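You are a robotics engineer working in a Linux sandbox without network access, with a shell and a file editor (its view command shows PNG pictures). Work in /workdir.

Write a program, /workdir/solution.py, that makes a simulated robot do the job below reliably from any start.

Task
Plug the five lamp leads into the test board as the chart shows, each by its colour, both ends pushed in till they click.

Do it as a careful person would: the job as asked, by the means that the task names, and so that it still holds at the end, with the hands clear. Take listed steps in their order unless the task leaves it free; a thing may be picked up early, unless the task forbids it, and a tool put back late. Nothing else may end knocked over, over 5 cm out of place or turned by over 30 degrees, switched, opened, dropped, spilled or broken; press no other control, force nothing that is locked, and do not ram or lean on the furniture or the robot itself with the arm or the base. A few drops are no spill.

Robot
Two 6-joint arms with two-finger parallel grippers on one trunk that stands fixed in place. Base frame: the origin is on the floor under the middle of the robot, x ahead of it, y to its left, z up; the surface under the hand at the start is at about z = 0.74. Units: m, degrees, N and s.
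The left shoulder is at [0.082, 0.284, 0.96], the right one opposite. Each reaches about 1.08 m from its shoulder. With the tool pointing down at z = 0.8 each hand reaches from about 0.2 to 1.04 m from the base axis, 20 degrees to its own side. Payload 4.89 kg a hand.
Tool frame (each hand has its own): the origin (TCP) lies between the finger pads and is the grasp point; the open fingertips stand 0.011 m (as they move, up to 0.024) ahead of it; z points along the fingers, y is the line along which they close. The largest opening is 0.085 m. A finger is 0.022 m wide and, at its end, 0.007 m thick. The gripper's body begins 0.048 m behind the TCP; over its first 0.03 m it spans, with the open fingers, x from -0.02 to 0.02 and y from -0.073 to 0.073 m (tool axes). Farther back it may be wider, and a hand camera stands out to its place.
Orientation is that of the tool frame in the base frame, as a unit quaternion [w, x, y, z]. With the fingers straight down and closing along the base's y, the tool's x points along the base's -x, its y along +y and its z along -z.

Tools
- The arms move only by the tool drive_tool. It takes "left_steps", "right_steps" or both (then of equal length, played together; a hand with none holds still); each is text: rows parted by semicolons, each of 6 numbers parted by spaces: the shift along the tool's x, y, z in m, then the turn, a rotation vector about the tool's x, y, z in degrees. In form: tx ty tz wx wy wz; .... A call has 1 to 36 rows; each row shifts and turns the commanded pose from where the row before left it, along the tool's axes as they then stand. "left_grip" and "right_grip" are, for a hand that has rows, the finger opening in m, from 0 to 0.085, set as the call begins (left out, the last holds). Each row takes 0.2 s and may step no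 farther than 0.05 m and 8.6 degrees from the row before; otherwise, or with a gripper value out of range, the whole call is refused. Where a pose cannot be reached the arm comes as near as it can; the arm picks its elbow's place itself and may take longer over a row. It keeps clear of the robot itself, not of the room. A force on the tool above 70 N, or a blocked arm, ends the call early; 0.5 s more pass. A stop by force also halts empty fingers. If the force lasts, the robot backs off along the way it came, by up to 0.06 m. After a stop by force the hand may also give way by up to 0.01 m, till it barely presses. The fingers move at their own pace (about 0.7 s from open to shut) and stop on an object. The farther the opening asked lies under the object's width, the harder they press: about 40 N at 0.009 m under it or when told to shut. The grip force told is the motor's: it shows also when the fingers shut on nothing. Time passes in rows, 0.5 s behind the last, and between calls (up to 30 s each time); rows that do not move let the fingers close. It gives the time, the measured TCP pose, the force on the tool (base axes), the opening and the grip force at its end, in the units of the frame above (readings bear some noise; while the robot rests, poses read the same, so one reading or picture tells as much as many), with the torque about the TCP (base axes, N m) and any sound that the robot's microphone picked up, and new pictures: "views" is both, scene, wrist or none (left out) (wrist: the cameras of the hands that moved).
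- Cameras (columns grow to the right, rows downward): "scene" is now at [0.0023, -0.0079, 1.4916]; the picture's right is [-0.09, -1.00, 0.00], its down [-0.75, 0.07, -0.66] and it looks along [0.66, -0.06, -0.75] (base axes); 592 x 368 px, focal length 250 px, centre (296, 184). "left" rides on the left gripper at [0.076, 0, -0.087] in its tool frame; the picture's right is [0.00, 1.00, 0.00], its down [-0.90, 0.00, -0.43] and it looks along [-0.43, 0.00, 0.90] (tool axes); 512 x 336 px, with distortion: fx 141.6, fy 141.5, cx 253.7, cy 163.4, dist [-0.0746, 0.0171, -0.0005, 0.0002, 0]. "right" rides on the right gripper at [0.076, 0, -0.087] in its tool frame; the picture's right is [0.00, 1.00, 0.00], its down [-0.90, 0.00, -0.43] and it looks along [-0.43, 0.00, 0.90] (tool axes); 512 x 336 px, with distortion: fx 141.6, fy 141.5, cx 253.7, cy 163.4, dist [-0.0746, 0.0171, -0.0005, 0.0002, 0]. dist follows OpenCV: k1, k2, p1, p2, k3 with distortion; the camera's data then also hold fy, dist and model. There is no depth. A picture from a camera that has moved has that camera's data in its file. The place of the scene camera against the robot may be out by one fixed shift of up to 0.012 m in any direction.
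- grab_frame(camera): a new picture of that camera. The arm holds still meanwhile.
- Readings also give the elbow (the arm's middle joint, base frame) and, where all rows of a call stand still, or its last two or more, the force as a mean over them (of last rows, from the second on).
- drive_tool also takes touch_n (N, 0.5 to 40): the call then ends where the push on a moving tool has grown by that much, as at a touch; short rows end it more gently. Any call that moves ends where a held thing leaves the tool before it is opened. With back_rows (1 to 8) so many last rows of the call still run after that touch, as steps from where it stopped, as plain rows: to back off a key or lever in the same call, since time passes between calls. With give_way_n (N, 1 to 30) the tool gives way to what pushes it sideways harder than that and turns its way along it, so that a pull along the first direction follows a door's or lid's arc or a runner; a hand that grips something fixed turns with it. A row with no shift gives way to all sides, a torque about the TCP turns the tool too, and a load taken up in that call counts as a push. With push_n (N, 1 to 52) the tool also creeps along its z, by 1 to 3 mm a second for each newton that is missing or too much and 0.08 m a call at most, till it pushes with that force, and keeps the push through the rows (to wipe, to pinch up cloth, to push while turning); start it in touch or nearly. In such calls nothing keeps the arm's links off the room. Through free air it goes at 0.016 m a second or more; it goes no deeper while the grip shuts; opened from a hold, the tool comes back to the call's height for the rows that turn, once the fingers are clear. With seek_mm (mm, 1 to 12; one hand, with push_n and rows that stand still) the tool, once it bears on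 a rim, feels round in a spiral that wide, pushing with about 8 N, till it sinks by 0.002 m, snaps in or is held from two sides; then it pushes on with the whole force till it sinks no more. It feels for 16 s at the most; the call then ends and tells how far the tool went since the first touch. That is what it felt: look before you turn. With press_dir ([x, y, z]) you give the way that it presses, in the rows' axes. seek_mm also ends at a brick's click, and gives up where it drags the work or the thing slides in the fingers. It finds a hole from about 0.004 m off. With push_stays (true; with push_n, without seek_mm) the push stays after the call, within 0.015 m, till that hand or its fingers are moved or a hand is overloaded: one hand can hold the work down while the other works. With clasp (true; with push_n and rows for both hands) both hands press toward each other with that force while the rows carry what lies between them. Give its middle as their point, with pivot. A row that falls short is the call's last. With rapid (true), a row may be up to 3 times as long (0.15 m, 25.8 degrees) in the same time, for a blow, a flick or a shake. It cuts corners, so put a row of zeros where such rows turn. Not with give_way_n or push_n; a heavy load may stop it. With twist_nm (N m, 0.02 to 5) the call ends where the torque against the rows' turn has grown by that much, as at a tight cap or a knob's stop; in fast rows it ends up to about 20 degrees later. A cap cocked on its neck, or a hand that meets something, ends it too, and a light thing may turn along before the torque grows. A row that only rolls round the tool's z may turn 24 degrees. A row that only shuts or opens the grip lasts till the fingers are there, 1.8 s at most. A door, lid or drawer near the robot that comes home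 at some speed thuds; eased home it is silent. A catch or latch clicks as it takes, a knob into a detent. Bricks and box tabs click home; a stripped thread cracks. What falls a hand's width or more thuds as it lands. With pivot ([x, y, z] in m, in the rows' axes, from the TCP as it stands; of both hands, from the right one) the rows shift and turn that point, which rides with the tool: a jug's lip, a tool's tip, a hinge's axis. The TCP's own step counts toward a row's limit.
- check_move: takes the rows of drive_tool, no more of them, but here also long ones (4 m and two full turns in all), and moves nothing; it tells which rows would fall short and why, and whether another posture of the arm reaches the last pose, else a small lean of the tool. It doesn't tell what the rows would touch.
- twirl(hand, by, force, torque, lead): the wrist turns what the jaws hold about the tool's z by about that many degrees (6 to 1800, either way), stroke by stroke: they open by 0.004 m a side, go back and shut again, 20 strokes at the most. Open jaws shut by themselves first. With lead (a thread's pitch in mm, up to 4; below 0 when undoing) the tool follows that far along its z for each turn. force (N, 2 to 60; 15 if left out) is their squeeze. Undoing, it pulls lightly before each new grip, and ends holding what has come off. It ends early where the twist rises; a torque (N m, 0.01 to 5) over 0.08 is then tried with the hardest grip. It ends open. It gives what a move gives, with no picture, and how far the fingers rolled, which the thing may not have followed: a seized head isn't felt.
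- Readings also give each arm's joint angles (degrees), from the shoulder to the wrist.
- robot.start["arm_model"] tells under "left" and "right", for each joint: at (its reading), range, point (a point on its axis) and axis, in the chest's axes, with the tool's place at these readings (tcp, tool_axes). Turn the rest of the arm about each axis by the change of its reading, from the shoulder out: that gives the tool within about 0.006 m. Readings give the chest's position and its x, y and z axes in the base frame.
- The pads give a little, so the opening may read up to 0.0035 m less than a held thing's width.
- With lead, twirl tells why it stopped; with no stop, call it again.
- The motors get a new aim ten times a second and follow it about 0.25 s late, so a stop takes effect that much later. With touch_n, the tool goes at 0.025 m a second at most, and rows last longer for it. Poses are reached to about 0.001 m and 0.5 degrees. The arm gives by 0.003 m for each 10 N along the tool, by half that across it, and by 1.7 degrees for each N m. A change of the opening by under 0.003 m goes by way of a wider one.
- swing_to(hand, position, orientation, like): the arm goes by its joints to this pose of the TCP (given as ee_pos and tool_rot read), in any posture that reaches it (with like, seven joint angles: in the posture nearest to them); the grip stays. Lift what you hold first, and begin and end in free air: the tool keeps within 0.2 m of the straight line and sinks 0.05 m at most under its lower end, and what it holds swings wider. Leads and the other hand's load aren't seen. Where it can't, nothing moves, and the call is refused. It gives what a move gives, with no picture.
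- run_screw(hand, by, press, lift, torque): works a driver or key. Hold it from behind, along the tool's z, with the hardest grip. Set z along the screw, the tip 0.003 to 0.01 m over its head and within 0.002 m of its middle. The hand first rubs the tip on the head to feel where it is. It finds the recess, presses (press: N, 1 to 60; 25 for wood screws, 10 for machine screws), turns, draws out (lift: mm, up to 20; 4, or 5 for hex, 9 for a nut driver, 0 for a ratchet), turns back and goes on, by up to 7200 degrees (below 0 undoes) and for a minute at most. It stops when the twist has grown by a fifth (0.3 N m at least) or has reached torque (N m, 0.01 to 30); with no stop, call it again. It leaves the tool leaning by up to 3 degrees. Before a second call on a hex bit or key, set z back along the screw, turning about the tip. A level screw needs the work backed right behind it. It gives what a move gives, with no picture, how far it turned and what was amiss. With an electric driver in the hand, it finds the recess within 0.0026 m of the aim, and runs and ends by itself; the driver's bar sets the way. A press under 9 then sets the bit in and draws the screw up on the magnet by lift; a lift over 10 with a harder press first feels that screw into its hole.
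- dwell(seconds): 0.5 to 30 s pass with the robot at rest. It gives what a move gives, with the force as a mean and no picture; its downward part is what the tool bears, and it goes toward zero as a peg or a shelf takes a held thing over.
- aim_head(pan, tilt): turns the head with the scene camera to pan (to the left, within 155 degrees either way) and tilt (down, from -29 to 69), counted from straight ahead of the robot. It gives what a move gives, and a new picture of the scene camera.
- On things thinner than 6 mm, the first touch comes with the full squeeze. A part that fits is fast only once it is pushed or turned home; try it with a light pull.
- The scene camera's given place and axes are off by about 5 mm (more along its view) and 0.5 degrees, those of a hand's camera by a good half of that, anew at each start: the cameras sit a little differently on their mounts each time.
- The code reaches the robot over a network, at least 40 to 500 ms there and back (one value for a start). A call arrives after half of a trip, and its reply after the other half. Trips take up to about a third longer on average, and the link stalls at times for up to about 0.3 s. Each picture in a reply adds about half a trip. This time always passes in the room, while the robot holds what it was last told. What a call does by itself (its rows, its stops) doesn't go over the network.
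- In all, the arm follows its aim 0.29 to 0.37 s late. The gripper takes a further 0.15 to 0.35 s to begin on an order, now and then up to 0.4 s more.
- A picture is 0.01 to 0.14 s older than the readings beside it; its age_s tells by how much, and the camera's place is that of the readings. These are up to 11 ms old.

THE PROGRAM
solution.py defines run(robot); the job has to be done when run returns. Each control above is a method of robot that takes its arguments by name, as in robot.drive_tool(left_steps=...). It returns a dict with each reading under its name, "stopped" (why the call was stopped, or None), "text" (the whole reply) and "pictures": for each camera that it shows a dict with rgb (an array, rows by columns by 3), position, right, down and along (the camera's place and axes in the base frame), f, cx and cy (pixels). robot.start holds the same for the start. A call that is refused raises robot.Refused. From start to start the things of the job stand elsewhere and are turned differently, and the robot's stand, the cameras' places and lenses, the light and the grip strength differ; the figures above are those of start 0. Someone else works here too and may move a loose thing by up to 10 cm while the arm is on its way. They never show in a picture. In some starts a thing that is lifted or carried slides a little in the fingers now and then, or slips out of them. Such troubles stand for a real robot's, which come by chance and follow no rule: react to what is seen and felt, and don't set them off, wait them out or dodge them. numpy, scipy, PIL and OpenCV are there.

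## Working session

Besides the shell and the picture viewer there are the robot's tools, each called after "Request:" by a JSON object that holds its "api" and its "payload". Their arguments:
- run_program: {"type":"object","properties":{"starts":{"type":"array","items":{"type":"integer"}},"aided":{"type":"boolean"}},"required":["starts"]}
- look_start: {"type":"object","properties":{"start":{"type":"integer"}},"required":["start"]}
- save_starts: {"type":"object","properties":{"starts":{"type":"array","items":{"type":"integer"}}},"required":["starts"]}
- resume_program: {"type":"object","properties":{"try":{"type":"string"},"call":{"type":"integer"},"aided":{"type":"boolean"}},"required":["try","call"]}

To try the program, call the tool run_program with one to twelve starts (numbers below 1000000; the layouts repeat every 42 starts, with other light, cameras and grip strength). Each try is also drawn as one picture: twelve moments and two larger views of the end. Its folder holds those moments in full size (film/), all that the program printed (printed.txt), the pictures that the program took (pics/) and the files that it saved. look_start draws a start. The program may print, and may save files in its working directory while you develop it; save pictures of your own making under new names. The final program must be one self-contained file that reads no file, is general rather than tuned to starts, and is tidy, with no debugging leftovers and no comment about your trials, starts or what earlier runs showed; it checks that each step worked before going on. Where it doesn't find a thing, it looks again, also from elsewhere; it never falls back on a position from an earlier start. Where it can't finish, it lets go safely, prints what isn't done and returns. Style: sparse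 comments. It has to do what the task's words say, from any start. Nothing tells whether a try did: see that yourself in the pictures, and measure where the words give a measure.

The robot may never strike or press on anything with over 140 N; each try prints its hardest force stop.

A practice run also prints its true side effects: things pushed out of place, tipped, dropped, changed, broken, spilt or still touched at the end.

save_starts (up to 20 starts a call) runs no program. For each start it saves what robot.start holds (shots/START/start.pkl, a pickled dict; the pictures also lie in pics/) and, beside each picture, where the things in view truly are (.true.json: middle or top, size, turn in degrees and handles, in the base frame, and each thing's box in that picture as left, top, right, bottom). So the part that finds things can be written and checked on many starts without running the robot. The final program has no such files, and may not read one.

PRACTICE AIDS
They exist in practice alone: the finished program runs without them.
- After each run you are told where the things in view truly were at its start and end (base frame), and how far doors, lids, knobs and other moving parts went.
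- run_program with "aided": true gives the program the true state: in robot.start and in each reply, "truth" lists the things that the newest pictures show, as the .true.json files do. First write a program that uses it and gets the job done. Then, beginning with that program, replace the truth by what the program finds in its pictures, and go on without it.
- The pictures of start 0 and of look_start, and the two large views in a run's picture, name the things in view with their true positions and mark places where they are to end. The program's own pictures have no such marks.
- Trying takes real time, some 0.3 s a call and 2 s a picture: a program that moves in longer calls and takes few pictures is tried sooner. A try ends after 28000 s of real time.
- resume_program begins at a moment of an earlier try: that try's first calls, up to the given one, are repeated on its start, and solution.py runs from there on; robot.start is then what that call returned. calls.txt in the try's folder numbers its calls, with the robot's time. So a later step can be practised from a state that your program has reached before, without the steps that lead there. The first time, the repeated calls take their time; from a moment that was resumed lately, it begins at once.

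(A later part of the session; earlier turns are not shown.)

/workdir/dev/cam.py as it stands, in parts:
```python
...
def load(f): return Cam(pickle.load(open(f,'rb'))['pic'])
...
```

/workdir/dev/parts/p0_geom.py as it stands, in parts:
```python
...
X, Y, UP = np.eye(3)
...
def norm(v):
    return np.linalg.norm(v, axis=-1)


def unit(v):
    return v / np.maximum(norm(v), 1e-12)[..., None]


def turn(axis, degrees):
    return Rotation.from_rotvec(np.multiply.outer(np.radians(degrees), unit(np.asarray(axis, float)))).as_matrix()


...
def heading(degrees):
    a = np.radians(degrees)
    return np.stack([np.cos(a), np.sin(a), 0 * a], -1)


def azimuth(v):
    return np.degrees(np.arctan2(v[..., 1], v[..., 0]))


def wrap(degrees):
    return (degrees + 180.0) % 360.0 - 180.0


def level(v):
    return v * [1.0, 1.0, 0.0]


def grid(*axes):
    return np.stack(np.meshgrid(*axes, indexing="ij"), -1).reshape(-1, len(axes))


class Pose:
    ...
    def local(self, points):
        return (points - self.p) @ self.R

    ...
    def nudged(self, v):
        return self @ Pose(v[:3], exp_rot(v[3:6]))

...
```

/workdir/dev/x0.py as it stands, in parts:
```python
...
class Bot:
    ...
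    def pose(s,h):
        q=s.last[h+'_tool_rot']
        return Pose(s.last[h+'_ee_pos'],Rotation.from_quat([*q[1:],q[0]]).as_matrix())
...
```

View /workdir/dev/m.png

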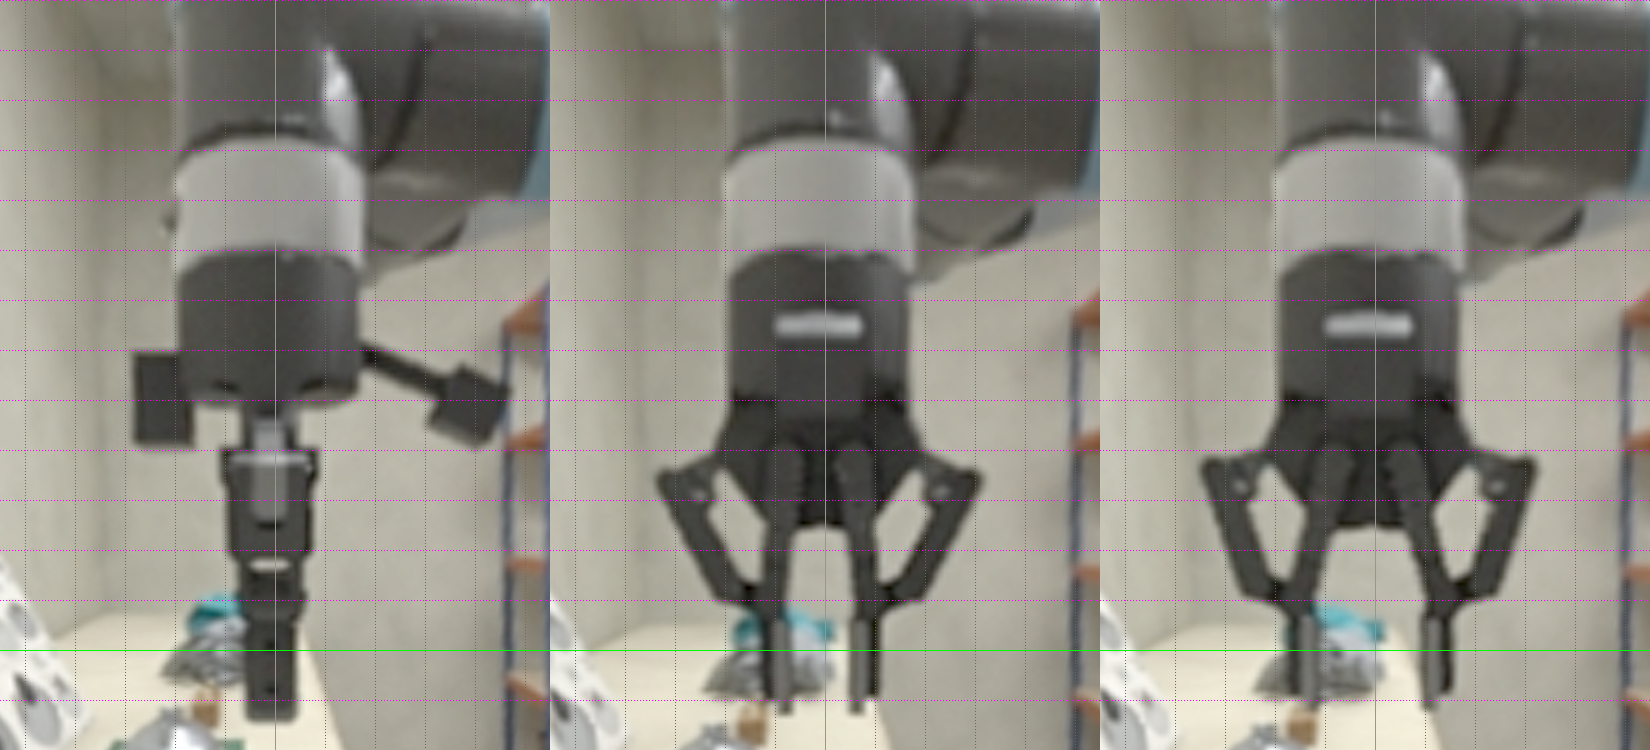

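```bash
cd /workdir/dev; cat > parts/p1_robot.py <<'E'
# ---------------------------------------------------------------- the robot's body

FINGER_HALF = 0.011
CAMERA_AT = np.array([0.076, 0.0, -0.087])
CAMERA_TILT = 25.5


def finger_reach(gap):
    return 0.0246 - 1.85 * gap ** 2 + 0.02 * min(gap, 0.085 - gap)


def hand_boxes(gap):
    """Boxes (low corner, high corner) in the tool frame that enclose the hand."""
    g, tip = gap / 2, finger_reach(gap)
    boxes = [((-0.02, -0.036, -0.10), (0.02, 0.036, -0.049)),
             ((-0.055, -0.018, -0.12), (-0.03, 0.018, -0.082)),
             ((0.062, -0.018, -0.113), (0.093, 0.018, -0.092)),
             ((0.062, -0.018, -0.095), (0.084, 0.018, -0.081))]
    for x, y0, y1, z0, z1 in ((FINGER_HALF, g, g + 0.0075, tip - 0.038, tip),
                              (FINGER_HALF, g, g + 0.014, tip - 0.044, tip - 0.007),
                              (0.014, g - 0.001, g + 0.034, tip - 0.06, tip - 0.043),
                              (0.019, min(g, 0.012 + g / 3), 0.05 + g * 0.6, tip - 0.08, tip - 0.06),
                              (0.02, min(g, 0.012), 0.064 + g * 0.22, -0.08, tip - 0.08)):
        boxes += [((-x, y0, z0), (x, y1, z1)), ((-x, -y1, z0), (x, -y0, z1))]
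    return np.array(boxes)


def box_corners(low, high):
    return grid(*zip(low, high))


class Kinematics:
    """Closed-form inverse kinematics of one arm, with its wrist the way round it starts."""

    def __init__(self, model, chest, side):
        points, axes = np.array(model["point"]) + chest, np.array(model["axis"])
        self.side, self.base, across = side, points[0], axes[1]
        self.upper = norm(np.cross(points[3] - points[1], across))
        self.fore = norm(np.cross(points[4] - points[3], across))
        self.offset = (points[5] - points[0]) @ across
        self.link = (points[6] - points[5]) @ axes[5] * side
        self.hand = norm(np.array(model["tcp"]) + chest - points[5] - axes[5] * side * self.link)
        self.limits = np.array(model["range"])[[0, 1, 3, 4, 5, 6]]

    def solve(self, p, R):
        """Joint angles, how far they are from their limits, and balls (centres, radii) round the links."""
        z = R[..., 2]
        wrist = p - self.hand * z
        r = wrist - self.base
        swing = azimuth(r) - np.degrees(np.arcsin(np.clip(self.offset / norm(level(r)), -1, 1)))
        ahead = heading(swing)
        across = np.cross(UP, ahead)
        link = unit(np.cross(z, across))
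        a, b = np.sum((r - self.link * link) * ahead, -1), (r - self.link * link)[..., 2]
        bend = np.arccos(np.clip((a * a + b * b - self.upper ** 2 - self.fore ** 2) / (2 * self.upper * self.fore), -1, 1))
        lean = np.arctan2(a, b) - np.arctan2(self.fore * np.sin(bend), self.upper + self.fore * np.cos(bend))
        pitch = np.degrees(lean + bend - np.arctan2(np.sum(link * ahead, -1), link[..., 2])) + 90
        middle = self.limits[3].mean()
        yaw = np.degrees(np.arccos(np.clip(-self.side * np.sum(z * across, -1), -1, 1)))
        roll = self.side * np.degrees(np.arctan2(-np.sum(R[..., 1] * link, -1), -np.sum(R[..., 0] * link, -1)))
        joints = np.stack([-self.side * swing, np.degrees(lean), np.degrees(bend), wrap(pitch - middle) + middle, yaw, roll], -1)
        room = np.minimum(joints - self.limits[:, 0], self.limits[:, 1] - joints).min(-1)
        room = np.minimum(room, np.minimum(np.degrees(bend) - 14, np.minimum(yaw, 180 - yaw) - 22))
        elbow = self.base + self.upper * (np.sin(lean)[..., None] * ahead + np.cos(lean)[..., None] * UP)
        knee = wrist - self.link * link
        end = knee - self.offset * across
        balls = [(p - d * z, 0.041) for d in (0.13, 0.155, 0.18, 0.21)]
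        balls += [(wrist, 0.047), (wrist - 0.022 * z, 0.044), (wrist - 0.05 * link, 0.043), (knee, 0.047),
                  (knee - 0.022 * link, 0.044), ((knee + end) / 2, 0.043), (end, 0.047), (end - 0.02 * self.side * -across, 0.044)]
        balls += [(end + s * (elbow - end), 0.045) for s in (0.15, 0.3, 0.5, 0.75)] + [(elbow, 0.065)]
        return joints, room, np.stack([c for c, _ in balls], -2), np.array([radius for _, radius in balls])


class View:
    """A picture with its camera."""

    def __init__(self, picture, fix=None, tool=None, gap=None):
        self.rgb = np.asarray(picture["rgb"], np.float32)
        axes = np.array([picture["right"], picture["down"], picture["along"]], float).T
        self.given = Pose(picture["position"], Rotation.from_matrix(axes).as_matrix())
        self.pose = self.given if fix is None else self.given.nudged(fix)
        self.f = np.array([picture["f"], picture.get("fy", picture["f"])], float)
        self.c = np.array([picture["cx"], picture["cy"]], float)
        self.dist = np.array(picture.get("dist", np.zeros(5)), float)
        self.tool, self.gap = tool, gap
        self.free = np.ones(self.rgb.shape[:2], np.float32)
        if tool is not None:
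            self.mask_hand()

    def mask_hand(self):
        boxes = hand_boxes(self.gap)
        for low, high in [boxes[0], ((-0.04, -0.04, -0.2), (0.03, 0.04, -0.095)), *boxes[4:]]:
            points = grid(*(np.linspace(a, b, 4) for a, b in zip(low, high)))
            hull = cv2.convexHull(np.clip(self.project(self.tool @ points), -2000, 2000).astype(np.float32))
            cv2.fillConvexPoly(self.free, np.round(hull * 8).astype(np.int32), 0.0, shift=3)

    def project(self, points, pose=None):
        q = (pose or self.pose).local(points)
        xy = q[..., :2] / np.maximum(q[..., 2:], 1e-3)
        x, y = xy[..., 0], xy[..., 1]
        r = np.minimum(x * x + y * y, 6.0)
        k1, k2, p1, p2, k3 = self.dist
        g = 1 + r * (k1 + r * (k2 + r * k3))
        bent = np.stack([x * g + 2 * p1 * x * y + p2 * (r + 2 * x * x), y * g + p1 * (r + 2 * y * y) + 2 * p2 * x * y], -1)
        return bent * self.f + self.c

    def rays(self, pixels):
        K = np.array([[self.f[0], 0, self.c[0]], [0, self.f[1], self.c[1]], [0, 0, 1]])
        xy = cv2.undistortPointsIter(np.asarray(pixels, float).reshape(-1, 1, 2), K, self.dist, None, None, (3, 30, 1e-8))[:, 0]
        return unit(np.c_[xy, np.ones(len(xy))] @ self.pose.R.T)

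    def sample(self, image, points, smooth=cv2.INTER_LINEAR):
        """The image at where a 2-D array of points in the room is seen."""
        uv = self.project(points).astype(np.float32)
        return cv2.remap(image, uv[..., 0], uv[..., 1], smooth, borderValue=0)


E
cat > parts/p2_board.py <<'E'
# ---------------------------------------------------------------- board and chart

TABLE_Z = 0.74
BOARD_HALF = np.array([0.10, 0.16])
BOARD_HEIGHT = 0.04
ROW = {"holder": 0.06, "flat": -0.045}
COLUMNS = np.array([0.12, 0.06, 0.0, -0.06, -0.12])
SOCKETS = np.array([[ROW[kind], v, 0.0] for kind in ("holder", "flat") for v in COLUMNS])


def plane(pose, us, vs):
    u, v = np.meshgrid(us, vs, indexing="ij")
    return pose @ np.stack([u, v, 0 * u], -1)


def bezel(kind, u, v):
    """Signed distance from the outline of a socket's dark surround."""
    if kind == "holder":
        return np.hypot(u, v) - 0.015
    return np.maximum(np.abs(u) - 0.01, np.abs(v) - 0.015)


def board_print(u, v):
    """How dark the board's top is expected to be, from 0 to 1."""
    dark = 0.0
    for column in COLUMNS:
        w = v - column
        for kind in ROW:
            dark = np.maximum(dark, bezel(kind, u - ROW[kind], w) < 0)
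        dark = np.maximum(dark, 0.6 * ((np.abs(u + 0.080) < 0.013) & (np.abs(w) < 0.007)))
        dark = np.maximum(dark, 0.6 * ((np.abs(u - 0.031) < 0.008) & (np.abs(w) < 0.018)))
    return np.maximum(dark, 0.3 * ((np.abs(u - 0.002) < 0.005) & (np.abs(v) < 0.095)))


def find_board(view):
    """Rough pose of the board's top, and how well it matches."""
    res = 0.004
    xs, ys = np.arange(0.25, 1.2, res), np.arange(-0.6, 0.6, res)
    grey = view.sample(view.rgb.mean(2), plane(Pose([0, 0, TABLE_Z + BOARD_HEIGHT], np.eye(3)), xs, ys))
    du, dv = np.meshgrid(np.arange(-28, 29) * res, np.arange(-42, 43) * res, indexing="ij")
    best = (-1.0, None)
    for yaw in np.arange(-40, 40.1, 1.5):
        c, s = np.cos(np.radians(yaw)), np.sin(np.radians(yaw))
        model = cv2.GaussianBlur(1 - board_print(c * du + s * dv, c * dv - s * du).astype(np.float32), (0, 0), 1.0)
        match = cv2.matchTemplate(grey, model, cv2.TM_CCOEFF_NORMED)
        i, j = np.unravel_index(np.argmax(match), match.shape)
        if match[i, j] > best[0]:
            best = (match[i, j], Pose([xs[i + 28], ys[j + 42], TABLE_Z + BOARD_HEIGHT], turn(UP, yaw)))
    return best[1], best[0]


def see_sockets(view, board, reach):
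    """Pixels of the sockets that the view shows in full, by socket number."""
    res, half = 0.0005, 38
    n = half + int(reach / res)
    steps = np.arange(-n, n + 1) * res
    u, v = np.meshgrid(steps[n - half:n + half + 1], steps[n - half:n + half + 1], indexing="ij")
    grey, found = view.rgb.mean(2), {}
    for k, centre in enumerate(SOCKETS):
        edge = bezel("holder" if k < 5 else "flat", u, v)
        at = Pose(board @ centre, board.R)
        points = plane(at, steps, steps)
        model = np.tanh(edge / 0.001).astype(np.float32)
        ring = ((edge > -0.004) & (edge < 0.0035)).astype(np.float32)
        match = np.nan_to_num(cv2.matchTemplate(view.sample(grey, points, cv2.INTER_CUBIC), model, cv2.TM_CCOEFF_NORMED, mask=ring),
                              nan=0, posinf=0, neginf=0)
        i, j = np.unravel_index(np.argmax(match), match.shape)
        if match[i, j] < 0.85 or min(i, j) == 0 or max(i, j) == len(match) - 1:
            continue
        if view.sample(view.free, points[i:i + 2 * half, j:j + 2 * half]).min() < 0.5:
            continue
        peak = [0.5 * (m[0] - m[2]) / (m[0] - 2 * m[1] + m[2]) for m in (match[i - 1:i + 2, j], match[i, j - 1:j + 2])]
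        found[k] = view.project(at @ [(i + peak[0] + half - n) * res, (j + peak[1] + half - n) * res, 0])
    return found


def calibrate(views, board):
    """Fits the board's pose and each hand camera's mounting error to the sockets seen in views[hand]."""
    x = np.r_[board.p, azimuth(board.R[:, 0]), np.zeros(12)]
    fixes = lambda x: {"left": x[4:10], "right": x[10:16]}
    for reach in (0.022, 0.008, 0.003):
        seen = []
        for hand in views:
            for view in views[hand]:
                view.pose = view.given.nudged(fixes(x)[hand])
                found = see_sockets(view, Pose(x[:3], turn(UP, x[3])), reach)
                if found:
                    seen.append((hand, view, SOCKETS[list(found)], np.array(list(found.values()))))

        def errors(x):
            at = Pose(x[:3], turn(UP, x[3]))
            misses = [(view.project(at @ points, view.given.nudged(fixes(x)[hand])) - pixels).ravel()
                      for hand, view, points, pixels in seen]
            return np.concatenate(misses + [x[4:] * np.tile([20, 20, 20, 10, 10, 10], 2)])

        fit = least_squares(errors, x, loss="soft_l1", f_scale=0.3, x_scale="jac")
        x = fit.x
    counts = [sum(len(points) for h, _, points, _ in seen if h == hand) for hand in views]
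    return Pose(x[:3], turn(UP, x[3])), fixes(x), np.median(np.abs(fit.fun)), min(counts)


E
cat > lib.py <<'E'
import glob,pickle,sys,os,time
for _f in sorted(glob.glob('/workdir/dev/parts/p*.py')): exec(compile(open(_f).read(),_f,'exec'))
def shot(s): return pickle.load(open(f'/workdir/shots/{s}/start.pkl','rb'))
def qpose(l,h):
    q=l[h+'_tool_rot']; return Pose(l[h+'_ee_pos'],Rotation.from_quat([*q[1:],q[0]]).as_matrix())
def loadview(f,fix=None):
    r=pickle.load(open(f,'rb')); h=r['cam']
    if h=='scene': v=View(r['pic'])
    else: v=View(r['pic'],None if fix is None else fix[h],qpose(r['last'],h),r['last'][h+'_finger_gap'])
    v.truth={t['name']:t for t in r['truth'] or []}; v.hand=h; v.rec=r
    return v
def save(ims,cols,out='/workdir/dev/m.png',sc=1):
    ims=[np.clip(i,0,255).astype(np.uint8) for i in ims]
    ims=[np.dstack([i]*3) if i.ndim==2 else i for i in ims]
    if sc!=1: ims=[cv2.resize(i,None,fx=sc,fy=sc,interpolation=cv2.INTER_CUBIC) for i in ims]
    H=max(i.shape[0] for i in ims);W=max(i.shape[1] for i in ims)
    ims=[np.pad(i,((0,H-i.shape[0]),(0,W-i.shape[1]),(0,0))) for i in ims]
    while len(ims)%cols: ims.append(ims[0]*0)
    cv2.imwrite(out,np.vstack([np.hstack(ims[i:i+cols]) for i in range(0,len(ims),cols)])[...,::-1])
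E
cat > t1.py <<'E'
from lib import *
for s in range(42):
    b,q=find_board(View(shot(s)['pictures']['scene'])); print(s,b.p.round(3),azimuth(b.R[:,0]).round(1),'%.2f'%q,end=' | ' if s%3<2 else '\n')
vs=[loadview(f'../runs/006_start0/{n}.pkl') for n in ['a','d','h2']]+[loadview(f'../runs/005_start0/a.pkl')]
save([v.rgb*(0.6+0.4*v.free[...,None])+(1-v.free[...,None])*[80,0,0] for v in vs],2,sc=1.3)
E
python3 t1.py
```

```text
0 [ 0.638 -0.02   0.78 ] 0.5 0.52 | 1 [ 0.786 -0.072  0.78 ] 0.5 0.56 | 2 [ 0.734 -0.028  0.78 ] 0.5 0.61
3 [0.638 0.02  0.78 ] 0.5 0.64 | 4 [ 0.626 -0.08   0.78 ] 0.5 0.59 | 5 [0.79  0.044 0.78 ] 0.5 0.48
6 [ 0.67  -0.028  0.78 ] 0.5 0.58 | 7 [0.738 0.024 0.78 ] 0.5 0.67 | 8 [0.746 0.068 0.78 ] 0.5 0.64
9 [ 0.714 -0.128  0.78 ] 0.5 0.61 | 10 [ 0.578 -0.084  0.78 ] -1.0 0.57 | 11 [ 0.726 -0.116  0.78 ] 0.5 0.65
12 [0.798 0.024 0.78 ] 0.5 0.63 | 13 [0.622 0.02  0.78 ] 0.5 0.62 | 14 [0.578 0.024 0.78 ] 0.5 0.62
15 [ 0.722 -0.08   0.78 ] 0.5 0.63 | 16 [ 0.686 -0.088  0.78 ] 0.5 0.65 | 17 [0.642 0.004 0.78 ] 0.5 0.64
18 [0.678 0.024 0.78 ] 0.5 0.59 | 19 [0.666 0.028 0.78 ] 0.5 0.61 | 20 [0.678 0.02  0.78 ] 0.5 0.64
21 [0.678 0.028 0.78 ] 0.5 0.58 | 22 [ 0.586 -0.08   0.78 ] 0.5 0.65 | 23 [0.638 0.024 0.78 ] 0.5 0.64
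24 [0.678 0.088 0.78 ] 0.5 0.55 | 25 [ 0.626 -0.132  0.78 ] 0.5 0.66 | 26 [ 0.634 -0.092  0.78 ] 0.5 0.65
27 [0.57  0.028 0.78 ] 0.5 0.62 | 28 [ 0.686 -0.08   0.78 ] 0.5 0.64 | 29 [ 0.582 -0.076  0.78 ] 0.5 0.60
30 [0.69  0.076 0.78 ] 0.5 0.62 | 31 [0.674 0.016 0.78 ] 0.5 0.57 | 32 [0.63 0.02 0.78] 0.5 0.58
33 [0.794 0.016 0.78 ] 0.5 0.67 | 34 [ 0.618 -0.084  0.78 ] 0.5 0.59 | 35 [0.678 0.028 0.78 ] 0.5 0.61
36 [ 0.726 -0.064  0.78 ] 0.5 0.64 | 37 [0.762 0.02  0.78 ] 0.5 0.58 | 38 [ 0.746 -0.028  0.78 ] 0.5 0.67
39 [ 0.578 -0.032  0.78 ] -1.0 0.60 | 40 [0.57  0.084 0.78 ] 0.5 0.60 | 41 [0.678 0.028 0.78 ] 0.5 0.59
```

View /workdir/dev/m.png

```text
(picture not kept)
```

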